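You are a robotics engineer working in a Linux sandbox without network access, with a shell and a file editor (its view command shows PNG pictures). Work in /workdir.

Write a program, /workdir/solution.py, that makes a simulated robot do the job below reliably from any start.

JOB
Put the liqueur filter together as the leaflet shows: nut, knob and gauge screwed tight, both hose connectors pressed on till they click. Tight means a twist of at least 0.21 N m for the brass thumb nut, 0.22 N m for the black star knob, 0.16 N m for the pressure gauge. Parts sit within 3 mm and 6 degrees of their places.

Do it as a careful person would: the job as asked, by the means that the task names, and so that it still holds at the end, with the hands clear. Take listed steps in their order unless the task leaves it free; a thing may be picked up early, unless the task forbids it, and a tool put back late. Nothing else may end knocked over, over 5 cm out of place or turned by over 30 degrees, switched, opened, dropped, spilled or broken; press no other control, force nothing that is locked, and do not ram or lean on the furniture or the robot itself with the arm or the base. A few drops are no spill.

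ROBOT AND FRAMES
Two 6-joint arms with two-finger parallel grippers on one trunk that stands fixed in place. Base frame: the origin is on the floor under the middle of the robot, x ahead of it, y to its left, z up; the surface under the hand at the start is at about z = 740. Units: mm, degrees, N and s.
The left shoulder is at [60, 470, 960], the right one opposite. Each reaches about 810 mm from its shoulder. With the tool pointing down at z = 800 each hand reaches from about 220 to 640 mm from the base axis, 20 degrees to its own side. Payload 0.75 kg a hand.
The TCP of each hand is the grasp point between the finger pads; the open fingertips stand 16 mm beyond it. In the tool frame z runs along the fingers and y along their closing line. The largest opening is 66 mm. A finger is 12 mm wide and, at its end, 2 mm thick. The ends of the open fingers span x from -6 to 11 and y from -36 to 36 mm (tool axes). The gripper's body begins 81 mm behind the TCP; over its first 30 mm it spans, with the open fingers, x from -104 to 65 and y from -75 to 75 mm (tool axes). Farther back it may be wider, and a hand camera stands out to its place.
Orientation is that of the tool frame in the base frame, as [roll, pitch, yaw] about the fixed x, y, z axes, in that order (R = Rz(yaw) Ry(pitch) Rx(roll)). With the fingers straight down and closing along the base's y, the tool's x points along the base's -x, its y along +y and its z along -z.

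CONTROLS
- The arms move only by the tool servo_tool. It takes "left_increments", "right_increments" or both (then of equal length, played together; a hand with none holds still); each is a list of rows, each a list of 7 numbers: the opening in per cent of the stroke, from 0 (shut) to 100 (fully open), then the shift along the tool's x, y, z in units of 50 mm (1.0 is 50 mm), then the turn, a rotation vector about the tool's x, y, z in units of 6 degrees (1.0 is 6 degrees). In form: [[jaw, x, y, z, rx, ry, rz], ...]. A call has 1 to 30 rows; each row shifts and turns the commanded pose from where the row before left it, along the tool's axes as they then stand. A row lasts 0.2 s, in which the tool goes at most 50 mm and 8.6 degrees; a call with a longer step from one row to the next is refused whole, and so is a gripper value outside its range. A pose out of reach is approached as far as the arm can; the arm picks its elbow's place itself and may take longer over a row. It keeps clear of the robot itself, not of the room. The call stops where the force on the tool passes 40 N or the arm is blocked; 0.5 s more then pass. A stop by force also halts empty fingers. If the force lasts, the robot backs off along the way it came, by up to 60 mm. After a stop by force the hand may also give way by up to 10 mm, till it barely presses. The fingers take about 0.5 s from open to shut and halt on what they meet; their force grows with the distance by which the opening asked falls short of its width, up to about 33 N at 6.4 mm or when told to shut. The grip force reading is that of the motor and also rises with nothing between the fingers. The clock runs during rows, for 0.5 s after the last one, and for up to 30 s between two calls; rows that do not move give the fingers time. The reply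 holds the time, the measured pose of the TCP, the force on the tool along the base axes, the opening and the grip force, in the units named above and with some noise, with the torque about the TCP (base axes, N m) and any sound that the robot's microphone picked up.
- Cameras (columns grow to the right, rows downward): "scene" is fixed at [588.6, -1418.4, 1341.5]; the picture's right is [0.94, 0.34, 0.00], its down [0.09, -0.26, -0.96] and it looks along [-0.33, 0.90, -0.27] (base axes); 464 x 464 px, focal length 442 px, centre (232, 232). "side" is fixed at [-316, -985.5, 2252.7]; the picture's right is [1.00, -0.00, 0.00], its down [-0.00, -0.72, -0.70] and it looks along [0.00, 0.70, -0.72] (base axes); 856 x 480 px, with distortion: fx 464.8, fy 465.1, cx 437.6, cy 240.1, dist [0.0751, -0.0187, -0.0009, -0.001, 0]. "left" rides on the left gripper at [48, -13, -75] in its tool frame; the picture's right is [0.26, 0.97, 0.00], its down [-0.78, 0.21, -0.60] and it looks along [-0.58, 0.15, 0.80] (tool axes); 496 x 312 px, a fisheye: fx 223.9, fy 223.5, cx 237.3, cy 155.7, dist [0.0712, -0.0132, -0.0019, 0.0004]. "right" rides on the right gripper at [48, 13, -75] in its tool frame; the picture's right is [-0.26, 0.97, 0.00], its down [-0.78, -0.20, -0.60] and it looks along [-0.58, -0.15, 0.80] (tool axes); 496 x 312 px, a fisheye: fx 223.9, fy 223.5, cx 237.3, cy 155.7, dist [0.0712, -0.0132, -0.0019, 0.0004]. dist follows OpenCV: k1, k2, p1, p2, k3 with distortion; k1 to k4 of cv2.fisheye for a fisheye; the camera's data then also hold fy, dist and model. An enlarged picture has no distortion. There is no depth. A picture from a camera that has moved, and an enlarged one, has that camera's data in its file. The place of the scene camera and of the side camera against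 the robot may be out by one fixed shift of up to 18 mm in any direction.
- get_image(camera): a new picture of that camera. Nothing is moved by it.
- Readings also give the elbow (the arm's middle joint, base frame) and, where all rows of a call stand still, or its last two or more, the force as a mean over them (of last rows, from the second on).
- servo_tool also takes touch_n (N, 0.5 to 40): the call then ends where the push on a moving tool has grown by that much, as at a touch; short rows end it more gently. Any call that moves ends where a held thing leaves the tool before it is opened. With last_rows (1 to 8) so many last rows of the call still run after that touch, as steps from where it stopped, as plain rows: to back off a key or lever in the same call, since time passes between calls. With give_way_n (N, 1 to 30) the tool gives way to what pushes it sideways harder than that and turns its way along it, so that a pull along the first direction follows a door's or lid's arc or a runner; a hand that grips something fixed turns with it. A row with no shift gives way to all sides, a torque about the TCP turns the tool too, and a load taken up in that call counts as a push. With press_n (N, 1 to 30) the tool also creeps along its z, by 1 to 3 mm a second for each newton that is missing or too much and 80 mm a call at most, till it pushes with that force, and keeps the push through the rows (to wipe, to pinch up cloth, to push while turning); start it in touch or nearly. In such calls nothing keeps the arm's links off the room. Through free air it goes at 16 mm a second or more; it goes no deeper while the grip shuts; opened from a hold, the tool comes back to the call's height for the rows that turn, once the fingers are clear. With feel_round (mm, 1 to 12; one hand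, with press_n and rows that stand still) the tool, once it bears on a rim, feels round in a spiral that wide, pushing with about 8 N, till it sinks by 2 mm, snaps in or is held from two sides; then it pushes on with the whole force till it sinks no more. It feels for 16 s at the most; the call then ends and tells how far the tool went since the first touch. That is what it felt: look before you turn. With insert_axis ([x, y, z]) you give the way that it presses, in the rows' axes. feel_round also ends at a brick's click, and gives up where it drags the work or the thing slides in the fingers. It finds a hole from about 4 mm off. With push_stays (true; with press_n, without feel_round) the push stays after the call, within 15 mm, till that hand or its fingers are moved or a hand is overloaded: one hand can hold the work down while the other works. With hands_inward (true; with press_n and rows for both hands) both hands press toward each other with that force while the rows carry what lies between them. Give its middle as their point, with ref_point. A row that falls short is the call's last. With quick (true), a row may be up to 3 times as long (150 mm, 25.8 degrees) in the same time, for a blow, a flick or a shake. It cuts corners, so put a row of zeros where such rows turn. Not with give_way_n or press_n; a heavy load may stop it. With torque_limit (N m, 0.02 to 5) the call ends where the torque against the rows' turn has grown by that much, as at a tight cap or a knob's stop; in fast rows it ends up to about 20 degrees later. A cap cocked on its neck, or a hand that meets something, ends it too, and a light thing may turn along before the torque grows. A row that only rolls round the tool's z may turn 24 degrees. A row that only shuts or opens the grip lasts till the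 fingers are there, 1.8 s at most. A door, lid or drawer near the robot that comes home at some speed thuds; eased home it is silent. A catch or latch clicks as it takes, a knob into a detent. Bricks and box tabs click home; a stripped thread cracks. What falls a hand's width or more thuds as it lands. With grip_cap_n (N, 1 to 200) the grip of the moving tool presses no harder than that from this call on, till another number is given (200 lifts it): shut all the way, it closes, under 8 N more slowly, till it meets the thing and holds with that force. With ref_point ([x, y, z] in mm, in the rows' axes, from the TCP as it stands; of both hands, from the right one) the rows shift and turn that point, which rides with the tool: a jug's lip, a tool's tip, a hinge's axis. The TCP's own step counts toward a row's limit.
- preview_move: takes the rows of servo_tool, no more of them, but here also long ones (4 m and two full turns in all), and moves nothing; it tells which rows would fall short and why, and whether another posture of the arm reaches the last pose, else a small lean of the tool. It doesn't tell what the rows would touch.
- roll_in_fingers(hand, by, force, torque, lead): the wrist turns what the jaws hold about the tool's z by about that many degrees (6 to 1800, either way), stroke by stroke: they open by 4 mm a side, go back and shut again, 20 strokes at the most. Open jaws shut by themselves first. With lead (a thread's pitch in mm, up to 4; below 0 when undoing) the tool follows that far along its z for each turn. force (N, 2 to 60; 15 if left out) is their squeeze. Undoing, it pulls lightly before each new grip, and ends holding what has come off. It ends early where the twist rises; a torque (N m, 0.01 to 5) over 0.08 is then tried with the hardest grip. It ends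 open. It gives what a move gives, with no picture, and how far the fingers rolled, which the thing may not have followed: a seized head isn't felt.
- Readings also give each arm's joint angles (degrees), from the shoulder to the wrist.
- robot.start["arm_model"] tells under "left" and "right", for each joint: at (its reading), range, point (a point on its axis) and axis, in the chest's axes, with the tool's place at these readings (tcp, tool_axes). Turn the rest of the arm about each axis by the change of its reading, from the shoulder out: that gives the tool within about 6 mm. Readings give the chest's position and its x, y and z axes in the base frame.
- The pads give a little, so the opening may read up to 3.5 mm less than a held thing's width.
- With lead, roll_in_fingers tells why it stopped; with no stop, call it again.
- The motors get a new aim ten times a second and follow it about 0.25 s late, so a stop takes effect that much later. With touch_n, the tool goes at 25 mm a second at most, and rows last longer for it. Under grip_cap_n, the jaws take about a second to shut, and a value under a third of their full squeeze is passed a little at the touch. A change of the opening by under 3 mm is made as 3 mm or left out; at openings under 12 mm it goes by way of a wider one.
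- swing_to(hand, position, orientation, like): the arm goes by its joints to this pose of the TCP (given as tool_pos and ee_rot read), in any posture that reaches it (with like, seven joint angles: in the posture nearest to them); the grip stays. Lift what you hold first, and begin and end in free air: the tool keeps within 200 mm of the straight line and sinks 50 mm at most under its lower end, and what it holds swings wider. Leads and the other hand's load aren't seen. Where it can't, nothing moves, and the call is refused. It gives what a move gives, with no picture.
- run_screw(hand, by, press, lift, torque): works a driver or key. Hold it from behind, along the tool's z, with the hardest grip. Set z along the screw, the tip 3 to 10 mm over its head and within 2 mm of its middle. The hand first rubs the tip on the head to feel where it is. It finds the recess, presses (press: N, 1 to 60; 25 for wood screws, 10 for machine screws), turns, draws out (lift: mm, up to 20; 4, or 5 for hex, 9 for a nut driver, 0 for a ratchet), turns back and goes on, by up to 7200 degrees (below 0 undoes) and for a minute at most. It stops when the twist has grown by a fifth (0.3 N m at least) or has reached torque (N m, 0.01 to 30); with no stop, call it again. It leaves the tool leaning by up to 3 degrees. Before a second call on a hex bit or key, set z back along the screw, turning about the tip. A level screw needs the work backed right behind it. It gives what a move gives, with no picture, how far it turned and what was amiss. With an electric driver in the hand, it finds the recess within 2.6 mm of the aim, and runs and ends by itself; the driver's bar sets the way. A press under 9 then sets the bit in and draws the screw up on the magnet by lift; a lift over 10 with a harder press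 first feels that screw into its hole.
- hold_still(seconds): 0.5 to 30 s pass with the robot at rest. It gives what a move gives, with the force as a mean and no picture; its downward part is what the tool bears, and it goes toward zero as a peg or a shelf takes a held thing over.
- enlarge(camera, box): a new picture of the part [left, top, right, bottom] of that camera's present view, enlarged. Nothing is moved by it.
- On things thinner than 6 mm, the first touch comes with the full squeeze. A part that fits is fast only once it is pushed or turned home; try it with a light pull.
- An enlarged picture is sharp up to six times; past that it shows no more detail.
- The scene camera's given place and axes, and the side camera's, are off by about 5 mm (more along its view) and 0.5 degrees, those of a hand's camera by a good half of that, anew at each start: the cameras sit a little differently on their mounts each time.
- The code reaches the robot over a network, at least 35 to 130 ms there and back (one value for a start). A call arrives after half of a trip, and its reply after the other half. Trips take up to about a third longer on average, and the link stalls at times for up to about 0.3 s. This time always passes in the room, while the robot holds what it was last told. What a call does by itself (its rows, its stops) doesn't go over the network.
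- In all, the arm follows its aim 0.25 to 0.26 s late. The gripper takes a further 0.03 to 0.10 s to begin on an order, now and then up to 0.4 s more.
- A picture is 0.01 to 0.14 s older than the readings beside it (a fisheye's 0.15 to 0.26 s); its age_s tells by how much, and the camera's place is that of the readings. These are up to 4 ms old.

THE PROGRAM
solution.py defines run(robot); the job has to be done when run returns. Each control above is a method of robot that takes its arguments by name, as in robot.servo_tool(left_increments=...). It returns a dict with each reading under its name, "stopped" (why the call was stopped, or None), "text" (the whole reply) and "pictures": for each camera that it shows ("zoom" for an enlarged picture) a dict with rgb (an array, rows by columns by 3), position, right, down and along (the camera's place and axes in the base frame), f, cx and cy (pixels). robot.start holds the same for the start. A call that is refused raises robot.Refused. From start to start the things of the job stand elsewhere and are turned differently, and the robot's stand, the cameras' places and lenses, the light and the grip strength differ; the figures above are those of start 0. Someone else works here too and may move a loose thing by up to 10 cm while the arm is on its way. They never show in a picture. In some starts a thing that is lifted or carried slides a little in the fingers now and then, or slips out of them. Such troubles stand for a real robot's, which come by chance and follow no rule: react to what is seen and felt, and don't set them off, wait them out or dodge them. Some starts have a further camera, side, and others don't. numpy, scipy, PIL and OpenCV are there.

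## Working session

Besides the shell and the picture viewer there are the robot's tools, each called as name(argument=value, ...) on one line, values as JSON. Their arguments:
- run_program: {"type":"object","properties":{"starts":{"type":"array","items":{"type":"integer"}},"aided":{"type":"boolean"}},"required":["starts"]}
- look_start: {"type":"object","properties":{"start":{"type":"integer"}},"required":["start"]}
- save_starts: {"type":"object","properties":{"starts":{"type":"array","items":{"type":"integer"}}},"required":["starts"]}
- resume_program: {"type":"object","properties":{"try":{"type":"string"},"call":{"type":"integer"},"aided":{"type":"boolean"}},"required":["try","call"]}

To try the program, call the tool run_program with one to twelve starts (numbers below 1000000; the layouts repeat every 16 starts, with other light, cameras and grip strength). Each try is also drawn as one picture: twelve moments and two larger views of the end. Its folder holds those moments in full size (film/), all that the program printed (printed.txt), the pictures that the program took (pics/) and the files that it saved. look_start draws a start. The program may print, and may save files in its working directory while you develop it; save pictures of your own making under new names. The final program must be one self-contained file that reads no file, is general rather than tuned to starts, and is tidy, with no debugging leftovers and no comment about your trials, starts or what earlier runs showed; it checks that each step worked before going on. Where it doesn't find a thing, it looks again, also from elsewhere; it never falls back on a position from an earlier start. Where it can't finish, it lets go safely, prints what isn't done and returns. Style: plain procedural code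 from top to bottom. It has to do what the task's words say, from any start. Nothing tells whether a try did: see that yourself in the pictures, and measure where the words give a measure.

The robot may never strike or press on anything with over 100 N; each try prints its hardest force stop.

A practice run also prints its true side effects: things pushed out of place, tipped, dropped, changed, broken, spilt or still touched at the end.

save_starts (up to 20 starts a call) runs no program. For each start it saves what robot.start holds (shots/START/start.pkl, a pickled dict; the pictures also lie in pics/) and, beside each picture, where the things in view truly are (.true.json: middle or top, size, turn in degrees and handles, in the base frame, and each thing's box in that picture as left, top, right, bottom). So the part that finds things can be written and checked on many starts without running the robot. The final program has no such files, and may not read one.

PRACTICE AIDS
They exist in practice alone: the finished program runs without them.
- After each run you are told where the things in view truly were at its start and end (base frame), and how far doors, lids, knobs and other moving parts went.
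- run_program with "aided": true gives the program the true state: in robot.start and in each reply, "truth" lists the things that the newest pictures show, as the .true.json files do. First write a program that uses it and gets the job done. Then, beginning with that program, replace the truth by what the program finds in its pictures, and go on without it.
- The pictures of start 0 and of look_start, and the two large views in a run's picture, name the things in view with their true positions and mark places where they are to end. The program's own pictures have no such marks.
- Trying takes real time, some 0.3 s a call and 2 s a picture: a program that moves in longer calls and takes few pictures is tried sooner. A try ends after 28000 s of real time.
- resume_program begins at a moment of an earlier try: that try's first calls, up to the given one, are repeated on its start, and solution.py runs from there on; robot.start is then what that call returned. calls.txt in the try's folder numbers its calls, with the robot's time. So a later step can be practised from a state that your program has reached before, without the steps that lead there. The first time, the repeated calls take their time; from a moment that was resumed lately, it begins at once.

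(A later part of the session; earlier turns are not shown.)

```bash
cd /workdir/dev; cat src/s1_core.py src/s2_motion.py
```

```text
"""Puts the liqueur filter together: ring, discs and pads, nut, bell, knob, gauge, hose connectors."""
from types import SimpleNamespace as Bag

import cv2
import numpy as np
from scipy.spatial.transform import Rotation

HANDS = ("left", "right")
UP = np.array([0.0, 0.0, 1.0])
STROKE = 66.0
UPPER_ARM, ELBOW_BEND, FOREARM, HAND_LENGTH = 305.94, 11.31, 300.0, 199.8
JOINT_LOW = np.array([-170.0, -100.0, 23.0, -135.0, 14.0, -170.0])
JOINT_HIGH = np.array([170.0, 67.0, 170.0, 135.0, 122.0, 170.0])
FRICTION = np.array([0.27, 0.65, 0.38, 0.12, 0.1, 0.3])
STIFFNESS = np.array([2.0, 4.3, 3.8, 0.8, 1.45, 0.3])

# Sections (x from, x to, y from, y to, z) through a finger, y counted outward from its pad.
FINGER = [[(-3.5, 7.5, 0, 2, 16), (-27, 30, 0, 20, -47)], [(-27, 30, 0, 20, -47), (-20, 22, 0, 22, -81)]]

TABLE = 740.0
PLATE, BOSS, SHOULDER, ROD_TOP = 24.0, 32.0, 117.0, 158.0
NIPPLE = {"red": (-66.0, -28.0), "blue": (66.0, -28.0)}
STUD = (65.9, 31.9)
BASE_PLACES = [(430, 0), (430, 130), (430, -130)]
STEEL = np.array([0.99, 0.99, 1.02])

S = Bag()


class Trouble(Exception):
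    """A step did not work."""


# ---------------------------------------------------------------- geometry

def length(v):
    return np.linalg.norm(v, axis=-1)


def unit(v):
    v = np.asarray(v, float)
    return v / (length(v)[..., None] + 1e-12)


def from_rotvec(degrees):
    return cv2.Rodrigues(np.radians(np.asarray(degrees, float)))[0]


def to_rotvec(R):
    return Rotation.from_matrix(R).as_rotvec(degrees=True)


def plane_turn(degrees, i, j):
    c, s = np.cos(np.radians(degrees)), np.sin(np.radians(degrees))
    R = np.zeros(np.shape(c) + (3, 3))
    R[..., i, i], R[..., j, j], R[..., i, j], R[..., j, i], R[..., 3 - i - j, 3 - i - j] = c, c, -s, s, 1
    return R


def about_y(degrees):
    return plane_turn(degrees, 2, 0)


def about_z(degrees):
    return plane_turn(degrees, 0, 1)


def angle(a, b):
    return np.degrees(np.arctan2(length(np.cross(a, b)), np.dot(a, b)))


def bearing(v):
    return np.degrees(np.arctan2(v[..., 1], v[..., 0]))


def tilt_of(T):
    return np.degrees(np.arccos(np.clip(T[..., 2, 2], -1, 1)))


def wrap(degrees):
    return (degrees + 180.0) % 360.0 - 180.0


def swing(a, b):
    """The shortest rotation that takes direction a to direction b."""
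    axis = np.cross(a, b)
    if length(axis) < 1e-9:
        axis = np.cross(a, [0.3, 0.5, 0.8])
    return from_rotvec(unit(axis) * angle(a, b))


def pose(R, p):
    T = np.zeros(np.broadcast_shapes(np.shape(R)[:-2], np.shape(p)[:-1]) + (4, 4))
    T[..., :3, :3], T[..., :3, 3], T[..., 3, 3] = R, p, 1
    return T


def upright(p):
    return pose(np.eye(3), p)


def inverse(T):
    R = T[..., :3, :3].swapaxes(-1, -2)
    return pose(R, -(R @ T[..., :3, 3:])[..., 0])


def carry(T, points):
    points = np.asarray(points, float)
    return points @ T[..., :3, :3].swapaxes(-1, -2) + (T[..., None, :3, 3] if T.ndim > 2 and points.ndim > 1 else T[..., :3, 3])


def shifted(T, by):
    return pose(T[..., :3, :3], T[..., :3, 3] + by)


def backed(T, by):
    """A tool pose drawn back along the fingers."""
    return shifted(T, -by * T[..., :3, 2])


def turned(T, R, centre):
    return pose(R @ T[:3, :3], centre + R @ (T[:3, 3] - centre))


def between(A, B, share):
    R = A[:3, :3] @ from_rotvec(share * to_rotvec(A[:3, :3].T @ B[:3, :3]))
    return pose(R, A[:3, 3] + share * (B[:3, 3] - A[:3, 3]))


def gap(A, B):
    """Distance and angle between two poses."""
    return length(A[:3, 3] - B[:3, 3]), np.degrees(np.arccos(np.clip(((A[:3, :3] * B[:3, :3]).sum() - 1) / 2, -1, 1)))


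def pointing(heading, lean):
    """Tool axes with the camera behind the fingers, which lean towards the heading."""
    return about_z(heading) @ about_y(180.0 - lean)


def circle(radius, z, count):
    a = np.linspace(0, 2 * np.pi, int(count), endpoint=False)
    return np.c_[radius * np.cos(a), radius * np.sin(a), 0 * a + z]


# ---------------------------------------------------------------- the arms

def forward(arm, q):
    R = about_z(-arm.side * q[..., 0]) @ about_y(q[..., 1])
    p = arm.shoulder + R @ [60.0, 0.0, 300.0]
    R = R @ about_y(q[..., 2])
    p = p + FOREARM * R[..., 2]
    R = R @ about_z(-arm.side * q[..., 3]) @ about_y(q[..., 4]) @ about_z(-arm.side * q[..., 5])
    return pose(R, p + HAND_LENGTH * R[..., 2])


def backward(arm, T):
    """Joint angles for a tool pose; a wrist out of reach gives an elbow angle below its limit."""
    d = T[..., :3, 3] - HAND_LENGTH * T[..., :3, 2] - arm.shoulder
    far = length(d)
    slope = np.degrees(np.arctan2(length(d[..., :2]), d[..., 2]))
    upper, fore = (np.degrees(np.arccos(np.clip((a * a + far * far - b * b) / (2 * a * far), -1, 1)))
                   for a, b in ((UPPER_ARM, FOREARM), (FOREARM, UPPER_ARM)))
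    q2 = slope - upper - ELBOW_BEND
    q3 = slope + fore - q2 - np.maximum(0.0, far - UPPER_ARM - FOREARM)
    M = (about_z(bearing(d)) @ about_y(slope + fore)).swapaxes(-1, -2) @ T[..., :3, :3]
    return np.stack([-arm.side * bearing(d), q2, q3, -arm.side * bearing(M[..., 2]),
                     np.degrees(np.arccos(np.clip(M[..., 2, 2], -1, 1))), -arm.side * bearing(M[..., 2, :] * [-1, 1, 0])], -1)


def joints_for(arm, T):
    """What the joints read when the tool truly is at T."""
    q = backward(arm, T) - arm.fix[:6]
    q[..., 5] = wrap(q[..., 5])
    return q


def slack(q):
    """Degrees left to the nearest joint limit."""
    return np.minimum(q - JOINT_LOW, JOINT_HIGH - q).min(-1)


def strain(q):
    """How awkward a posture is: without end beyond the joints' limits."""
    near = np.stack([(42 - q[..., 2]) / 12, (30 - q[..., 4]) / 10, (q[..., 4] - 108) / 10, (abs(q[..., 3]) - 30) / 70,
                     (abs(q[..., 5]) - 60) / 150, (abs(q[..., 5]) - 155) / 10], -1)
    return np.where(slack(q) > 0, (np.maximum(near, 0) ** 2).sum(-1), np.inf)


def read_pose(reply, name):
    return pose(Rotation.from_euler("xyz", reply[name + "_ee_rot"], degrees=True).as_matrix(), reply[name + "_tool_pos"])


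def take_readings(reply):
    S.reply = reply
    S.clicks += any(sound in str(reply.get("heard")) for sound in ("snap", "click"))
    for arm in S.arms:
        arm.read = read_pose(reply, arm.name)
        arm.q = backward(arm, arm.read)
        arm.width = reply[arm.name + "_width"]
        arm.force = np.array(reply.get(arm.name + "_mean force") or reply[arm.name + "_force"])
        arm.torque = np.array(reply[arm.name + "_wrist_torque"])


def other(arm):
    return S.arms[arm is S.arms[0]]


def tool(arm):
    return forward(arm, arm.q + arm.fix[:6])


def camera_pose(picture):
    u, _, vt = np.linalg.svd(np.array([picture["right"], picture["down"], picture["along"]]).T)
    return pose(u @ vt, picture["position"])


def begin(robot):
    S.robot, S.arms, S.stack, S.bell_on, S.base, S.boards, S.parts = robot, [], 0.0, False, None, [], list_parts()
    S.back, S.clicks, S.busy = np.full(GRID.shape[1], 610.0), 0, None
    for name, side in zip(HANDS, (1, -1)):
        shoulder = np.add(robot.start["chest position"], robot.start["arm_model"][name]["point"][1])
        S.arms.append(Bag(name=name, side=side, shoulder=shoulder, fix=np.zeros(12), seat=np.zeros(3), seat_doubt=3.0,
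                          jaw=STROKE, held=None, clamp=0.0, bias=np.zeros(6), friction=FRICTION, gain=1.0, tint=np.ones(3, np.float32)))
    take_readings(robot.start)
    for arm in S.arms:
        arm.aim = arm.read.copy()
        arm.mount = inverse(arm.read) @ camera_pose(robot.start["pictures"][arm.name])
        arm.lens = lens_of(robot.start["pictures"][arm.name])
        even_out(arm, robot.start["pictures"][arm.name])
        arm.open_view = develop(arm, robot.start["pictures"][arm.name])
# ---------------------------------------------------------------- moving

def forget_lead(arm):
    arm.aim, arm.bias = arm.read.copy(), np.zeros(6)


def lead_of(arm):
    """By how much each joint's aim is ahead of the joint."""
    return wrap(backward(arm, arm.aim) - arm.q)


def send(arm, aims, **options):
    """Plays aims (poses as the motors read them), one to a row. Tells why it stopped early, if it did."""
    for first in range(0, len(aims), 30):
        rows = []
        for T in aims[first:first + 30]:
            step = inverse(arm.aim) @ T
            rows.append([float(v) for v in (100 * arm.jaw / STROKE, *(step[:3, 3] / 50), *(to_rotvec(step[:3, :3]) / 6))])
            arm.aim = T
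        take_readings(S.robot.servo_tool(**{arm.name + "_increments": rows}, **options))
        stopped = S.reply["stopped"] or next((key for key in S.reply if "out of reach" in key), None)
        if stopped:
            forget_lead(arm)
        if arm.held and (arm.width < 0.6 * arm.clamp or "left the tool" in str(stopped)):
            arm.held.T, arm.held.near, arm.held = None, tool(arm)[:3, 3], None
            raise Trouble("it slipped out of the fingers")
        if stopped:
            return stopped
    return None


def in_rows(start, aims, pace):
    """Cuts a chain of aims into rows of at most pace millimetres, and a turn to match."""
    rows = []
    for T in aims:
        far, wide = gap(start, T)
        count = int(max(far / pace, wide / min(8.0, 1.5 + pace / 3))) + 1
        rows += [between(start, T, (k + 1) / count) for k in range(count)]
        start = T
    return rows


def follow(arm, joints, pace=40.0, rest=2, free=True, **options):
    """Goes through a chain of joint readings. Each joint is led by as much as its friction holds it back.

    A move through free air also teaches how far the joints sag (bias) and, where they turn back, their friction."""
    start, last, before = arm.q, arm.q, lead_of(arm)
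    drag = was = np.clip((before - arm.bias) / arm.friction, -1, 1)
    aims, run = [], np.zeros(6)
    for q in joints:
        run = np.where((q - last) * run < 0, 0, run) + q - last
        drag = np.clip(drag + (q - last) / 0.06, -1, 1)
        aims.append(forward(arm, q + arm.bias + arm.friction * drag))
        last = q
    stopped = send(arm, in_rows(arm.aim, aims, pace) + aims[-1:] * rest, **options)
    if free and stopped:
        raise Trouble("the arm was stopped on its way")
    if free:
        lead, way = lead_of(arm), np.sign(run)
        slid = (abs(run) > 0.3) & ((abs(arm.q - start) > 0.15) | (abs(run) > 3))
        turned_back = (way * (arm.q - start) > 0.15) & (was * way < -0.9) & (abs(arm.q - start).max() < 8) & (np.arange(6) < 3)
        felt = np.clip(way * (lead - before) / 2, 0.3 * FRICTION, 1.5 * FRICTION)
        arm.friction = np.where(turned_back, (arm.friction + felt) / 2, arm.friction)
        drag = np.where(slid | turned_back, way, np.clip((lead - arm.bias) / arm.friction, -1, 1))
        arm.bias = np.clip(lead - arm.friction * drag, -4, 4)
    return stopped


def straight(arm, start, goal, pace):
    return [joints_for(arm, T) for T in in_rows(start, [goal], 0.9 * pace)]


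def glide(arm, goal, pace=25.0, **options):
    """A straight move of the tool to a true pose."""
    joints = straight(arm, tool(arm), goal, pace)
    if min(min((q - JOINT_LOW).min(), (JOINT_HIGH - q).min()) for q in joints[len(joints) // 2:]) < -3:
        raise Trouble("a pose is out of reach")
    return follow(arm, joints, pace, **options)


def steer(arm, point, target, within, axis=UP, tries=4):
    """Brings a point of the hand onto the line through a target, by the two easy-going wrist joints alone."""
    across, start, most = np.eye(3) - 0.9 * np.outer(axis, axis), backward(arm, arm.aim)[3:5], None
    for _ in range(tries):
        q = arm.q + arm.fix[:6]
        here = carry(forward(arm, q), point)
        miss = np.cross(np.cross(axis, target - here), axis)
        if length(miss) < within:
            return
        J = across @ np.array([carry(forward(arm, q + 0.1 * np.eye(6)[j]), point) - here for j in (3, 4)]).T / 0.1
        step, aim = np.linalg.solve(J.T @ J + 0.2 * np.eye(2), J.T @ miss), backward(arm, arm.aim)
        most = abs(step) + 0.6 if most is None else most
        aim[3:5] = np.clip(aim[3:5] + 0.85 * step, start - most, start + most)
        send(arm, [forward(arm, aim)] * 2)


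def settle(arm, goal, within, high=2.0, axis=None):
    """Brings the fingertips to their goal: by the whole arm while far off, then across an axis by the wrist.

    Where something holds the hand off, it isn't forced."""
    def far_off(along):
        miss = carry(goal, tips) - carry(tool(arm), tips)
        return abs(miss @ axis) > along or length(np.cross(miss, axis)) > 3.0 or gap(goal, tool(arm))[1] > 1.8

    tips, axis, bias = [0, 0, 10], goal[:3, 2] if axis is None else axis, arm.bias
    for _ in range(3):
        for _ in range(3):
            if far_off(high):
                follow(arm, [joints_for(arm, goal)])
        if gap(forward(arm, arm.q + arm.bias), forward(arm, arm.q + bias))[0] > 9:
            arm.bias = bias
            follow(arm, [joints_for(arm, goal)], free=False)
            return
        steer(arm, tips, carry(goal, tips), within, axis)
        if not far_off(high + 2):
            return


def as_read(arm, direction):
    """The direction in which the aim has to go for the tool truly to go the given way."""
    return unit(forward(arm, joints_for(arm, shifted(tool(arm), direction)))[:3, 3] - arm.read[:3, 3])


def creep(arm, by, pace=1.5, **options):
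    """A short, plain shift of the aim, which disturbs the hand's line least."""
    way, count = as_read(arm, unit(by)) * length(by), int(length(by) / pace) + 1
    return send(arm, [shifted(arm.aim, way * (k + 1) / count) for k in range(count)], **options)


def give(arm, force, torque=(0, 0, 0)):
    """By how much the joints give under a load on the hand."""
    J = np.array([twist_between(arm.read, forward(arm, arm.q + 0.01 * joint)) / 0.01 for joint in np.eye(6)])
    return J @ np.r_[torque, np.degrees(force) / 1000] / STIFFNESS


def weigh(arm, down):
    """Adds a light downward push of that many newtons to whatever the hand does next."""
    extra = give(arm, -down * UP)
    arm.bias = arm.bias + extra
    send(arm, [forward(arm, backward(arm, arm.aim) + extra)])


def bear(arm, down, share=0.75):
    """One step towards a plain downward push of that many newtons, without any shove or twist."""
    aim = forward(arm, backward(arm, arm.aim) + share * np.clip(give(arm, arm.force - down * UP, arm.torque), -5, 5))
    stopped = send(arm, in_rows(arm.aim, [aim], 5) + [aim] * 3)
    arm.bias = lead_of(arm)
    return stopped


def relax(arm):
    for _ in range(4):
        if length(arm.force) > 4 or length(arm.torque) > 0.2:
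            bear(arm, 0.0, 0.9)


def feel_for_hole(arm):
    axis = [float(v) for v in arm.aim[:3, :3].T @ as_read(arm, -UP)]
    if not send(arm, [arm.aim] * 3, press_n=8, feel_round=5, insert_axis=axis):
        forget_lead(arm)
        relax(arm)


def set_jaw(arm, width, rows=3, **options):
    arm.jaw = float(np.clip(width, 0.0, STROKE))
    return send(arm, [arm.aim] * rows, **options)
```

```bash
cd /workdir/dev; cat src/s8_carry.py
```

```text
# ---------------------------------------------------------------- taking and bringing a part

def body(part, T=None):
    return carry(part.T if T is None else T, surface(part.kind.bulk))


def move_base(T):
    S.base = base_pose(*T[:2, 3], bearing(T[:, 0]))
    for part in S.parts:
        if part.fitted:
            part.T = S.base @ upright(part.at)


def rise(arm, by, pace=25.0):
    """Straight up, or as far up as the arm gets."""
    here = tool(arm)
    for share in (1, 0.75, 0.5, 0.25):
        if slack(joints_for(arm, shifted(here, share * by * UP))) > -2:
            return glide(arm, shifted(here, share * by * UP), pace)


def leave(arm):
    """Takes the open hand away by the freest way: back along the fingers, upward, or up and towards the shoulder."""
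    here, room = tool(arm), surroundings()
    ways = (-here[:3, 2], UP, unit(2 * UP + unit(arm.shoulder - here[:3, 3])))
    paths = [shifted(here, np.outer(np.linspace(10, LOOK, 8), way)) for way in ways]
    paths = [path[slack(joints_for(arm, path)) > -2] for path in paths]
    paths = [path for path in paths if len(path)]
    if paths:
        glide(arm, max(paths, key=lambda path: min(clearance(arm, room, path, arm.width, arm.width).min(), 4) + len(path) / 2)[-1], 20)


def lift_clear(arm, by):
    """Lifts the held part, right off the rod if it is on it."""
    local = carry(inverse(S.base), (tool(arm) @ arm.G)[:3, 3])
    rise(arm, max(by, ROD_TOP + 14 - local[2]) if length(local[:2]) < 30 else by, 15)


def look_round(part, near):
    """Looks for a part round about a place, from two sides. Tells whether it is there."""
    marks, pics = np.array([[near[0] + dx, near[1] + dy, TABLE] for dx in (-100, 0, 100) for dy in (-100, 0, 100)]), []
    for _ in range(2):
        arm = look_down_on(marks, 230, S.arms, [pic.T[:3, 3] for pic in pics])
        if arm:
            pics.append(closeup(arm, marks, 25))
    cover_known(pics)
    return bool(pics) and adopt(part, search(pics, part, near))


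def find_again(part, near):
    """Looks for a part where it was last seen, then all over the table, then closely at whatever is most like it."""
    part.T, part.near = None, near
    if near is None or not look_round(part, near):
        pics = overlook()
        cover_known(pics)
        found = search(pics, part, seeds=6)
        if not (adopt(part, found) or any(look_round(part, middle_of(part, seen.T)) for seen in found[:3])):
            raise Trouble("it was not found")


def look_closely(arm, part):
    """The part's pose as the hand sees it from close by, if it is still there."""
    def worth(seen):
        return seen.merit * seen.score

    def sharpened(starts):
        doubt = (0.5, 0.5, 3, 3, 3, 1.5)
        starts = [best_rest([pic], part, starts).T, *starts, *shifted(starts, -2 * UP)]
        seen = max((fit_part([pic], part, T, (*wide, 1.5, 1, 0.7), doubt) for T in starts for wide in ((), (4, 3, 2))), key=worth)
        seen = max((fit_part([pic], part, seen.T @ upright(along * UP), (1.5, 1, 0.7), doubt) for along in (0, 3, -3)), key=worth)
        return polish([pic], part, seen, doubt)

    pic = closeup(arm, body(part), 14)
    cover_known([pic], part)
    level = levelled(part, part.T[None])
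    known = level if angle(part.T[:3, 2], level[0, :3, 2]) < (7 if part.kind is BELL else 4) else rested(part, part.T[None])
    seen = sharpened(shifted(known, np.outer((0, 1), middle_of(part) - middle_of(part, known[0]))))
    others = [rested(part, end_for_end(part, known) @ upright(np.outer((0, 5, -5), UP)))] if abs(part.T[2, 2]) < 0.5 else []
    if seen.score < 0.6:
        others.append(poses_at([pic], part, middle_of(part), part.kind.bulk[-1][1] / 2))
    for starts in others:
        rival = sharpened(starts) if len(starts) else seen
        seen = rival if worth(rival) > 1.3 * worth(seen) else seen
    by_shape = seen.edges > (0.65 if part.kind.two_sided else 0.45) and part.kind is not DISC
    return seen.T if by_shape or seen.merit > 0.18 or seen.merit > 0.1 and seen.score > 0.36 else None


def holding(grip):
    return max(grip.width - 5.5, 1.2) < grip.arm.width < grip.width + 4.5


def look_in_hand(arm):
    """Measures how the held part sits between the fingers."""
    part = arm.held
    pic = closeup(arm, body(part, tool(arm) @ arm.G), 10)
    pic.T, centre = eye(arm), np.array([2.0, 0, 12])
    starts = [shifted(turned(arm.G, about_y(tip), centre), [x, 0, z]) for tip, x, z in
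              ((0, 0, 0), (0, 3, 0), (0, -3, 0), (0, 0, 4), (10, 0, 0), (-10, 0, 0), (22, 0, 0), (-22, 0, 0))]
    best, doubt = None, (4, 5, 4, 3, 2, 2) if part.kind is RING else (1, 5, 1, 3, 1, 1.5)
    for G in starts:
        seen = fit_part([pic], part, G, (3, 2, 1.5, 1, 0.7), doubt)
        if best is None or seen.merit > best.merit * 1.05:
            best = seen
    best = polish([pic], part, best, doubt)
    if best.merit > 0.1:
        arm.G = best.T
    return best.merit > 0.1


def let_go(arm, up):
    arm.held = None
    set_jaw(arm, arm.width + 1.5 + LET_GO)
    rise(arm, up)


def nearest_turn(T, G, like, step=1.0):
    """The tool pose that holds a part at T and is most like a given one."""
    poses = around(T, G, np.arange(0, 360, step))
    return poses[(poses[:, :3, :3] * like[:3, :3]).sum((1, 2)).argmax()]


def close_in(part, grip, way):
    """Brings the open fingers round a part, looking twice on the way. Tells whether it still was where it had been."""
    arm, goal, before = grip.arm, way.T, part.T
    take_turn(arm)
    arm.jaw = way.opening
    travel(arm, backed(goal, LOOK), rest=3)
    for back in (18, 0):
        now = look_closely(arm, part)
        if now is None or length(middle_of(part, now) - middle_of(part, before)) > 9 or angle(now[:3, 2], before[:3, 2]) > 9:
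            glide(arm, backed(goal, LOOK))
            part.T = now
            if now is None:
                find_again(part, middle_of(part, before))
            return False
        part.T = now
        goal = shifted(nearest_turn(now, grip.G, goal, 60 if part.kind is KNOB else 1), -1.3 * (part.kind in (RING, DISC)) * now[:3, 2])
        if slack(joints_for(arm, goal)) < -2:
            part.shunned.append((arm.name, grip.lean))
            leave(arm)
            return False
        glide(arm, backed(goal, back), 25 if back else 7, rest=3)
    settle(arm, goal, 1.0, high=1.2)
    return True


def take(part):
    """Picks a part up. Gives the plan for carrying it."""
    for _ in range(7):
        if part.T is None:
            find_again(part, part.near)
        plan = plan_carry(part)
        grip, arm = plan.grip, plan.grip.arm
        if not close_in(part, grip, plan.ways[0]):
            continue
        set_jaw(arm, 0, 4)
        if holding(grip):
            arm.held, arm.clamp, arm.G = part, arm.width, inverse(tool(arm)) @ part.T
            arm.G[1, 3] = grip.G[1, 3]
            glide(arm, shifted(tool(arm), 12 * UP), 6, free=False)
            lift_clear(arm, 43)
            look_in_hand(arm)
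            return plan
        set_jaw(arm, plan.ways[0].opening)
        leave(arm)
        part.shunned.append((arm.name, grip.lean))
    raise Trouble("it could not be picked up")


def viewpoint_near(arm, T):
    """A pose like T from which the base shows past the fingers and what they hold."""
    view = photo(arm)
    if arm.held:
        cover_part([view], arm.held, view.tool @ arm.G)
    shifts = np.vstack([circle(far, up, 1 + far / 8) for far in range(0, 200, 28) for up in (0, 30)])
    poses, room = shifted(T, shifts), surroundings(arm.held)
    marks = carry(S.base, [[x, y, PLATE] for x in (-88, -60, 0, 60, 88) for y in (-55, -28, 55)])
    cost = 12 * np.maximum(0.75 - clear_view(arm, poses, marks, view), 0) + length(shifts) / 70 + strain(joints_for(arm, poses))
    cost += 20 * (clearance(arm, room, poses, arm.width, arm.width) < 10)
    if arm.held:
        cost += 20 * (load_clearance(room, arm.held.kind, poses @ arm.G) < 8)
    return poses[cost.argmin()]


def sight_base(arm):
    """The base's pose as the hand sees it from where it is, if it is still there."""
    pic = closeup(arm, carry(S.base, [[x, y, PLATE] for x in (-90, 90) for y in (-58, 58)]))
    for part in S.parts:
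        if part.T is not None or part is arm.held:
            cover_part([pic], part, tool(arm) @ arm.G if part is arm.held else part.T)
    shape, doubt = base_shape(True, S.stack, S.bell_on), (0.3, 0.3, 1.5, 4, 4, 1.0)
    seen = fit([pic], shape, S.base, (5, 3, 2, 1.5, 1, 0.7), doubt)
    if seen.score < 0.45:
        starts = [S.base @ pose(about_z(way), shift) for way in (-4, 0, 4) for shift in circle(9, 0, 6)]
        rival = max((fit([pic], shape, T, (7, 5, 3, 2, 1.5, 1, 0.7), doubt) for T in starts), key=lambda rival: rival.score)
        seen = rival if rival.score > max(0.42, seen.score + 0.1) else seen
    if seen.score < 0.3 or seen.count < 25:
        return None
    move_base(seen.T)
    return seen.T


def lower(arm, goal, touch, pace=4.0):
    """Goes down to a pose till something is felt. Tells how far short of it the hand stays."""
    for _ in range(3):
        before = tool(arm)[2, 3]
        stopped = glide(arm, goal, pace, free=False, touch_n=touch)
        if not stopped or before - tool(arm)[2, 3] < 1.0:
            break
    return tool(arm)[2, 3] - goal[2, 3]


def put_down(arm, stop=None):
    """Puts the held part down: as planned if that can be done, else wherever there is room."""
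    part, room = arm.held, surroundings(arm.held)
    grip = Bag(arm=arm, width=arm.clamp + 1.5)
    for stop in [stop] * (stop is not None) + [part.T] + sum(stops_for(part, room), []):
        way = way_to_put(shifted(stop, 3 * UP), 40, grip, arm.G, room, 1.5)
        if way:
            travel(arm, shifted(way.T, 40 * UP))
            glide(arm, shifted(way.T, 5 * UP), 12)
            settle(arm, shifted(way.T, 5 * UP), 1.5)
            lower(arm, shifted(way.T, -5 * UP), 7, 2)
            part.T = stop
            return let_go(arm, 45)
    raise Trouble("no way was found to put it down")


def hover(arm, grip):
    """Brings the held part over its place. Gives the tool's pose for each height of the part there, and the drop."""
    part = arm.held
    way = way_to_fit(part, grip, arm.G, surroundings(part), 1.5)
    if way is None:
        return None
    x, y, z = part.place
    over = shifted(way.T, (part.hover - z - way.drop) * UP)
    travel(arm, viewpoint_near(arm, over), rest=3)
    base = sight_base(arm)
    if base is None:
        raise Trouble("the base is gone")
    travel(arm, over)
    look_in_hand(arm)
    level = nearest_turn(base @ upright([x, y, 0]), arm.G, way.T)
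    return Bag(at=lambda height: shifted(level, height * base[:3, 2]), drop=way.drop, base=base)


def height(arm, site):
    """How high the held part is over the base's underside."""
    return carry(inverse(site.base), (tool(arm) @ arm.G)[:3, 3])[2]


def astray(arm, site, mouth=0.0):
    """How far the held part's hole, at that height in the part, is beside the line of its pin."""
    return length(carry(inverse(site.base) @ tool(arm) @ arm.G, mouth * UP)[:2] - arm.held.place[:2])


def line_up(arm, site, z, mouth=0.0, within=0.7):
    """Comes down to a height with the held part's hole on the line of its pin.

    A shoulder that turns back sticks for a while and throws the hand off, so the last steps only go down."""
    point = carry(arm.G, mouth * UP)
    for _ in range(2):
        if height(arm, site) > z + 13 or astray(arm, site, mouth) > 4 or gap(tool(arm), site.at(z))[1] > 1.8:
            glide(arm, site.at(z + 8), 10)
    steer(arm, point, carry(site.at(z), point), 2.0, tries=2)
    for _ in range(5):
        if height(arm, site) > z + 1.2 and arm.force[2] < 10:
            creep(arm, -np.clip(height(arm, site) - z, 3, 6) * UP)
    steer(arm, point, carry(site.at(z), point), within)
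```

```bash
cd /workdir/dev; cat src/s9_fit.py
```

```text
# ---------------------------------------------------------------- putting a part in its place

def thread_on(arm, site, top, mouth=0.0):
    """Gets the held part's hole over a pin, which it meets at that height: by feel, if it doesn't slip on at once."""
    line_up(arm, site, top + 3.5, mouth)
    if creep(arm, (top - 10 - height(arm, site)) * UP, 1.3, touch_n=7):
        creep(arm, -7 * UP, 1.3)
    for _ in range(2):
        if height(arm, site) > top - 3.5 and arm.force[2] < 4:
            steer(arm, carry(arm.G, mouth * UP), carry(site.base, arm.held.place), 1.0, tries=2)
            creep(arm, -4 * UP, 1.3)
    if height(arm, site) > top - 3.5 and astray(arm, site, mouth) < 4:
        feel_for_hole(arm)
    return height(arm, site) < top - 2.5 and astray(arm, site, mouth) < (4.5 if arm.held.kind in (KNOB, GAUGE, PLUG) else 12)


def slide_down(arm, site, to):
    """Lowers the held part along its pin to a height, or till it bears on something. Tells how far short it stays."""
    lower(arm, site.at(to), 9)
    return height(arm, site) - to


def slide_past(arm, site, top, to):
    """Lowers the held part to a height, past an edge that may hold it up."""
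    return slide_down(arm, site, to) < 15 or thread_on(arm, site, top) and slide_down(arm, site, to) < 15


def put_on(arm, site):
    """Brings the held part down on its pin. Tells whether it went on."""
    kind, seat = arm.held.kind, arm.held.place[2]
    if kind is RING:
        glide(arm, site.at(seat + site.drop + 14), 15)
        line_up(arm, site, seat + site.drop + 4)
        creep(arm, (seat + site.drop - 5 - height(arm, site)) * UP, 1.0, touch_n=7)
        return True
    if kind in (DISC, NUT):
        line_up(arm, site, ROD_TOP + 4, within=1.2)
        return (slide_past(arm, site, ROD_TOP, SHOULDER + 12) and thread_on(arm, site, SHOULDER)
                and slide_down(arm, site, seat + site.drop) < 12)
    if kind is BELL:
        slide_down(arm, site, BOSS + 95)
        line_up(arm, site, BOSS + 86, within=1.0)
        return (slide_past(arm, site, BOSS + 70, ROD_TOP - 84) and thread_on(arm, site, ROD_TOP - 96, 96)
                and slide_down(arm, site, seat - 2) < 7)
    return thread_on(arm, site, ROD_TOP if kind is KNOB else PLATE + 12)


def note_fitted(part, z=None):
    """Keeps track of what is on the base: a part at that height of its pin, or off it."""
    part.fitted, part.at = z is not None, np.array([*part.place[:2], z or 0.0])
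    S.stack = 10.0 * sum(known.fitted and known.kind is DISC for known in S.parts)
    S.bell_on = any(known.fitted and known.kind is BELL for known in S.parts)
    move_base(S.base)


def set_on(grip):
    """Puts the held part on its pin and lets go. Tells whether that could be done with this grip."""
    arm, part = grip.arm, grip.arm.held
    for _ in range(3):
        site = hover(arm, grip)
        if site is None:
            return False
        went_on, z = put_on(arm, site), height(arm, site)
        if went_on:
            note_fitted(part, z if part.kind in (NUT, KNOB, GAUGE, PLUG) else part.place[2])
            let_go(arm, max(40, part.hover - z))
            return True
        rise(arm, part.hover - z, 12)
    return False


def deliver(part):
    """Brings a part from the table to its pin, by way of another grip if need be."""
    for _ in range(5):
        plan = take(part)
        if plan.stop is None and set_on(plan.grip):
            return
        part.shunned += [(plan.grip.arm.name, plan.grip.lean)] * (plan.stop is None)
        put_down(plan.grip.arm, plan.stop)
    raise Trouble("it would not go on")


def see_on_pin(arm, part, heights):
    """A part's pose on the base, looked for at several heights of its pin, and askew."""
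    starts = [S.base @ upright([*part.place[:2], z]) for z in heights]
    askew = pose(about_y(6), [4, 0, 3]) if part.kind is RING else pose(about_y(2.5), [1, 0, 2])
    starts += [starts[0] @ pose(about_z(way), 0) @ askew for way in range(0, 360, 45)]
    pic = closeup(arm, np.vstack([body(part, T) for T in starts]), 10)
    doubt, alike = (3, 3, 8, 1.5, 1.5, 3), part.kind.two_sided
    seen = max((fit_part([pic], part, T, (3, 2, 1.5, 1, 0.7), doubt) for T in starts), key=lambda seen: seen.merit if alike else seen.edges)
    if not alike:
        seen = polish([pic], part, seen, doubt)
    return seen.T if seen.score > 0.36 and (seen.merit > 0.08 if alike else seen.edges > 0.2) else None


def sightings_of(part, above=0.0):
    """A part's pose against its place, as seen from one side after another."""
    arm, seat, cameras = S.busy, part.place[2], []
    marks = body(part, S.base @ upright(part.place))
    for k in range(3):
        if k or length(tool(arm)[:3, 3] - marks.mean(0)) > 170 or clear_view(arm, tool(arm), marks, photo(arm)) < 0.7:
            arm = look_down_on(marks, 120, S.arms, cameras) or arm
        cameras.append((tool(arm) @ eye(arm))[:3, 3])
        sight_base(arm)
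        T = see_on_pin(arm, part, np.arange(seat, seat + above + 5, 4))
        if T is not None:
            yield inverse(S.base @ upright(part.place)) @ T


def sits_right(part, above=0.0):
    """Looks whether a part sits in its place, or on its pin at most that far above it."""
    return any(length(off[:2, 3]) < 3 and -4 < off[2, 3] < 3.5 + above and angle(off[:3, 2], UP) < 5 + above / 2
               for off in sightings_of(part, above))


def nudge(ring, side):
    """Pushes the ring against the boss from one side, with the shut fingers."""
    room, tips = surroundings(ring), np.array([[x, y, 16] for x in (-3.5, 7.5) for y in (-2.5, 2.5)])
    corners = pose(pointing(np.repeat(HEADINGS, 7), np.tile([-50, -35, -20, 0, 20, 35, 50], len(HEADINGS))), 0)
    reach = carry(corners, tips)
    middle = reach.mean(1)
    poses = shifted(corners, S.base[:3, 3] - middle + side * (29 - ((reach - middle[:, None]) @ side).min(1))[:, None])
    poses[:, 2, 3] = S.base[2, 3] + ring.place[2] + 3 - reach[..., 2].min(1)
    best = cheapest([Bag(arm=arm, width=2, cost=0) for arm in S.arms], lambda grip: best_way(
        grip, room, poses, lambda poses: [poses] + [shifted(poses, 13 * side + up * UP) for up in (0, 20, 45)], [(0, 3, 0)]))
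    if best is None:
        raise Trouble("no way was found to push it into its seat")
    arm, end = best.grip.arm, best.ways[0].T
    take_turn(arm)
    arm.jaw = 0.0
    travel(arm, shifted(end, 13 * side + 45 * UP))
    glide(arm, shifted(end, 13 * side), 8)
    settle(arm, shifted(end, 13 * side), 1.5, high=1.0, axis=UP)
    glide(arm, end, 2, free=False, touch_n=8)
    glide(arm, shifted(end, 13 * side + 45 * UP), 12)


def seat_ring(ring):
    """Pushes the ring over while it hangs on the boss."""
    for _ in range(4):
        off = next(sightings_of(ring), None)
        if off is None:
            break
        low_side = off[:3, 3] + 25 * off[:3, 2]
        if length(low_side[:2]) < 2.4 and off[2, 3] < 2.5:
            return
        nudge(ring, S.base[:3, :3] @ unit(low_side * [1, 1, 0]))
    raise Trouble("it doesn't go into its seat")


# ---------------------------------------------------------------- screwing and pressing

def way_in(grip, room, poses):
    """The best of the poses to come to along the fingers, from as far back as the arm gets."""
    for far in (LOOK, LOOK / 2):
        way = best_way(grip, room, poses, lambda poses: [backed(poses, back) for back in (0, 12, 25, far)], ((16, 3, 0), (LET_GO, 2, 2)))
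        if way:
            way.far, way.cost = far, way.cost + (far < LOOK)
            return way
    return None


def plan_turning(part):
    """The grip with which a part on its thread is best turned, the run of headings and the way in.

    An arm that is nearly stretched out is unsteady."""
    room, T, best = surroundings(part), S.base @ upright(part.place), None
    for least, elbow, extra in ((4.5, 33, 0), (1.5, 33, 4), (4.5, 0, 5), (1.5, 0, 9)):
        for lean in (0, 8, -8, 16, -16, 24, -24, 34, -34, 45, -45, 55, -55):
            for arm in S.arms:
                cost = extra + abs(lean) / 6 + 2 * bool(lean)
                if best is None or best.cost > cost:
                    grip = grip_at(arm, *part.kind.regrip, lean, ahead=abs(lean) / 20)
                    first, last = turning_arc(arm, room, T, grip.G, grip.width, least, elbow)
                    way = last - first > 20 and way_in(grip, room, around(T, grip.G, np.arange(first, last + 1, 3)))
                    if way and (best is None or best.cost > cost + 250 / (last - first - 12)):
                        best = Bag(grip=grip, first=first, last=last, way=way, cost=cost + 250 / (last - first - 12))
    if best is None:
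        raise Trouble("no way was found to turn it")
    return best


def reach_round(part, grip, way, z=None):
    """Brings the open fingers round a part on its pin, as if it were at that height. Gives the pose they are set for."""
    arm, seat, before = grip.arm, part.place[2], S.base
    take_turn(arm)
    arm.jaw = way.opening
    travel(arm, backed(way.T, way.far), rest=3)
    sight_base(arm)
    goal = S.base @ inverse(before) @ way.T
    if gap(goal, way.T)[0] > 8:
        raise Trouble("the base has moved")
    glide(arm, backed(goal, 25), rest=3)
    T = see_on_pin(arm, part, (seat, seat + 4, seat + 8))
    if T is None:
        raise Trouble("it isn't on its pin")
    held_at = carry(T, grip.z * UP)
    T = pose(S.base[:3, :3], [*held_at[:2], T[2, 3] if z is None else S.base[2, 3] + z])
    goal = nearest_turn(T, grip.G, goal)
    glide(arm, goal, 7)
    return T


def heading_of(grip):
    """How the hand stands round the part's seat."""
    return bearing((inverse(grip.seat) @ tool(grip.arm) @ grip.G)[:3, 0])


def turn(grip, degrees, pace, **options):
    """Turns the hand clockwise, as seen from above, about the axis of the part between its fingers."""
    arm, bias, steps = grip.arm, grip.arm.bias, np.linspace(0, degrees, int(abs(degrees) / pace) + 2)[1:]
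    if grip.lean == 0:
        stopped = send(arm, [arm.aim @ pose(about_z(step), 0) for step in steps], **options)
    else:
        stopped = follow(arm, joints_for(arm, around(grip.seat, grip.G, heading_of(grip) - steps)), rest=0, free=False, **options)
    arm.bias = bias
    return stopped


def twist(grip):
    """The clockwise twist on the part between the fingers, with the joints' friction in it."""
    arm = grip.arm
    lever, axis = arm.read[:3, :3] @ grip.G[:3, 3], arm.read[:3, :3] @ grip.G[:3, 2]
    return (arm.torque - np.cross(lever, arm.force) / 1000) @ axis


def tighten(grip, run, need, idle):
    """Turns on in small steps, that far at most. Tells whether the twist, less the idle one, rose well over what is needed."""
    twists = []
    for _ in range(int(min(run, 45) / 2.5)):
        turn(grip, 2.5, 3)
        check_grip(grip)
        twists.append(twist(grip) - idle)
        if len(twists) > 1 and min(twists[-2:]) > 1.3 * need + 0.02:
            return True
    return len(twists) > 8 and np.median(twists[-5:]) > 1.15 * need


def check_grip(grip):
    if not holding(grip):
        raise Trouble("it isn't between the fingers")


def screw(part):
    """Turns a part down its thread, stroke by stroke, till it is tight under two separate grips."""
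    def run_left():
        return (heading_of(grip) - plan.first + 10) % 360 - 10

    plan = plan_turning(part)
    grip, arm = plan.grip, plan.grip.arm
    grip.seat = reach_round(part, grip, plan.way, part.place[2])
    set_jaw(arm, grip.width + LET_GO)
    idles, total, snug, firm = [0.08], 0.0, False, 0
    while firm < 2 and total < 3300:
        turn(grip, run_left() - min(plan.last - plan.first, 70 if snug else 360), 8 if grip.lean else 22)
        settle(arm, around(grip.seat, grip.G, np.array([heading_of(grip)]))[0], 1.0)
        set_jaw(arm, 0, 3)
        check_grip(grip)
        weigh(arm, 4)
        run = run_left()
        if snug or turn(grip, run, 6 if grip.lean else 12, torque_limit=0.1):
            tight = tighten(grip, run_left() + 4, part.kind.tight, np.median(idles))
            snug, firm = tight or not snug or twist(grip) > np.median(idles) + 0.08, tight * (firm + 1)
        else:
            idles.append(np.clip(twist(grip), 0.04, 0.14))
        total += max(run - run_left(), 20)
        weigh(arm, -4)
        set_jaw(arm, grip.width + LET_GO)
    leave(arm)
    if firm < 2:
        raise Trouble("it did not get tight")
    note_fitted(part, part.place[2])


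def press_home(part):
    """Takes a connector by its barb and pushes straight down, harder and harder, till it clicks."""
    room = surroundings(part)
    options = [grip_at(arm, *PLUG.regrip, lean) for lean in (0, 10, -10, 20, -20, 30, -30, 45) for arm in S.arms]
    best = cheapest(options, lambda grip: way_in(grip, room, around(part.T, grip.G)))
    if best is None:
        raise Trouble("no way was found to press it on")
    grip, arm = best.grip, best.grip.arm
    T = reach_round(part, grip, best.ways[0])
    settle(arm, nearest_turn(T, grip.G, tool(arm)), 1.0)
    set_jaw(arm, 0, 4)
    check_grip(grip)
    barb, clicks = carry(inverse(tool(arm)) @ T, grip.z * UP) * [1, 0, 1], S.clicks
    steer(arm, barb, carry(S.base, part.place), 0.7, tries=3)
    for push in (6, 10, 14, 18, 22, 25, 28, 31, 33, 34, 34):
        if S.clicks > clicks or bear(arm, push):
            break
    relax(arm)
    steer(arm, barb, carry(S.base, part.place), 1.0, tries=2)
    set_jaw(arm, grip.width + LET_GO)
    leave(arm)
    if S.clicks == part.clicks:
        raise Trouble("it did not click")
    note_fitted(part, part.place[2])


# ---------------------------------------------------------------- the job

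def free_hands():
    """Puts down whatever is held and gets the working hand clear."""
    arm = S.busy
    if arm and arm.held:
        lift_clear(arm, 20)
        put_down(arm)
    elif arm:
        relax(arm)
        if arm.jaw == 0:
            set_jaw(arm, arm.width + LET_GO)
        leave(arm)


def take_stock(part):
    """After a trouble: finds out anew where the base is, and whether the part is on its pin."""
    x, y = S.base[:2, 3]
    find_base([(x, y)] + BASE_PLACES)
    if part.fitted or part.T is None and part.near is not None and length(part.near[:2] - carry(S.base, part.place)[:2]) < 45:
        loose = 8.0 * (part.kind in (NUT, KNOB, GAUGE, PLUG))
        note_fitted(part, part.place[2] + loose / 2)
        if not sits_right(part, loose):
            part.T, part.near = None, carry(S.base, part.place)
            note_fitted(part)


def fit_in(part):
    if not part.fitted:
        part.clicks = S.clicks
        deliver(part)
    if part.kind is RING:
        seat_ring(part)
    elif part.kind is PLUG:
        press_home(part)
    elif part.kind in (NUT, KNOB, GAUGE):
        screw(part)
    if not sits_right(part):
        raise Trouble("it doesn't sit in its place")


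def persist(step, mend, *things):
    """Tries a step several times over, and sets things straight between the tries."""
    for tries_left in range(5, -1, -1):
        try:
            if tries_left < 5:
                free_hands()
                mend(*things)
            return step(*things)
        except (Trouble, S.robot.Refused):
            if not tries_left:
                raise


def get_ready():
    find_base(BASE_PLACES)
    calibrate()
    survey(overlook())
    for part in S.parts:
        if part.T is None and part.kind is BELL:
            find_again(part, None)


def stand_clear():
    free_hands()
    for arm in S.arms:
        park(arm)


def run(robot):
    begin(robot)
    to_do = list(S.parts)
    try:
        persist(get_ready, lambda: None)
        while to_do:
            persist(fit_in, take_stock, to_do[0])
            to_do.pop(0)
    except (Trouble, robot.Refused) as trouble:
        print("Not done: %s (%s)." % (", ".join(part.name for part in to_do), trouble))
    try:
        persist(stand_clear, lambda: None)
    except (Trouble, robot.Refused) as trouble:
        print("The hands are not clear (%s)." % trouble)
```

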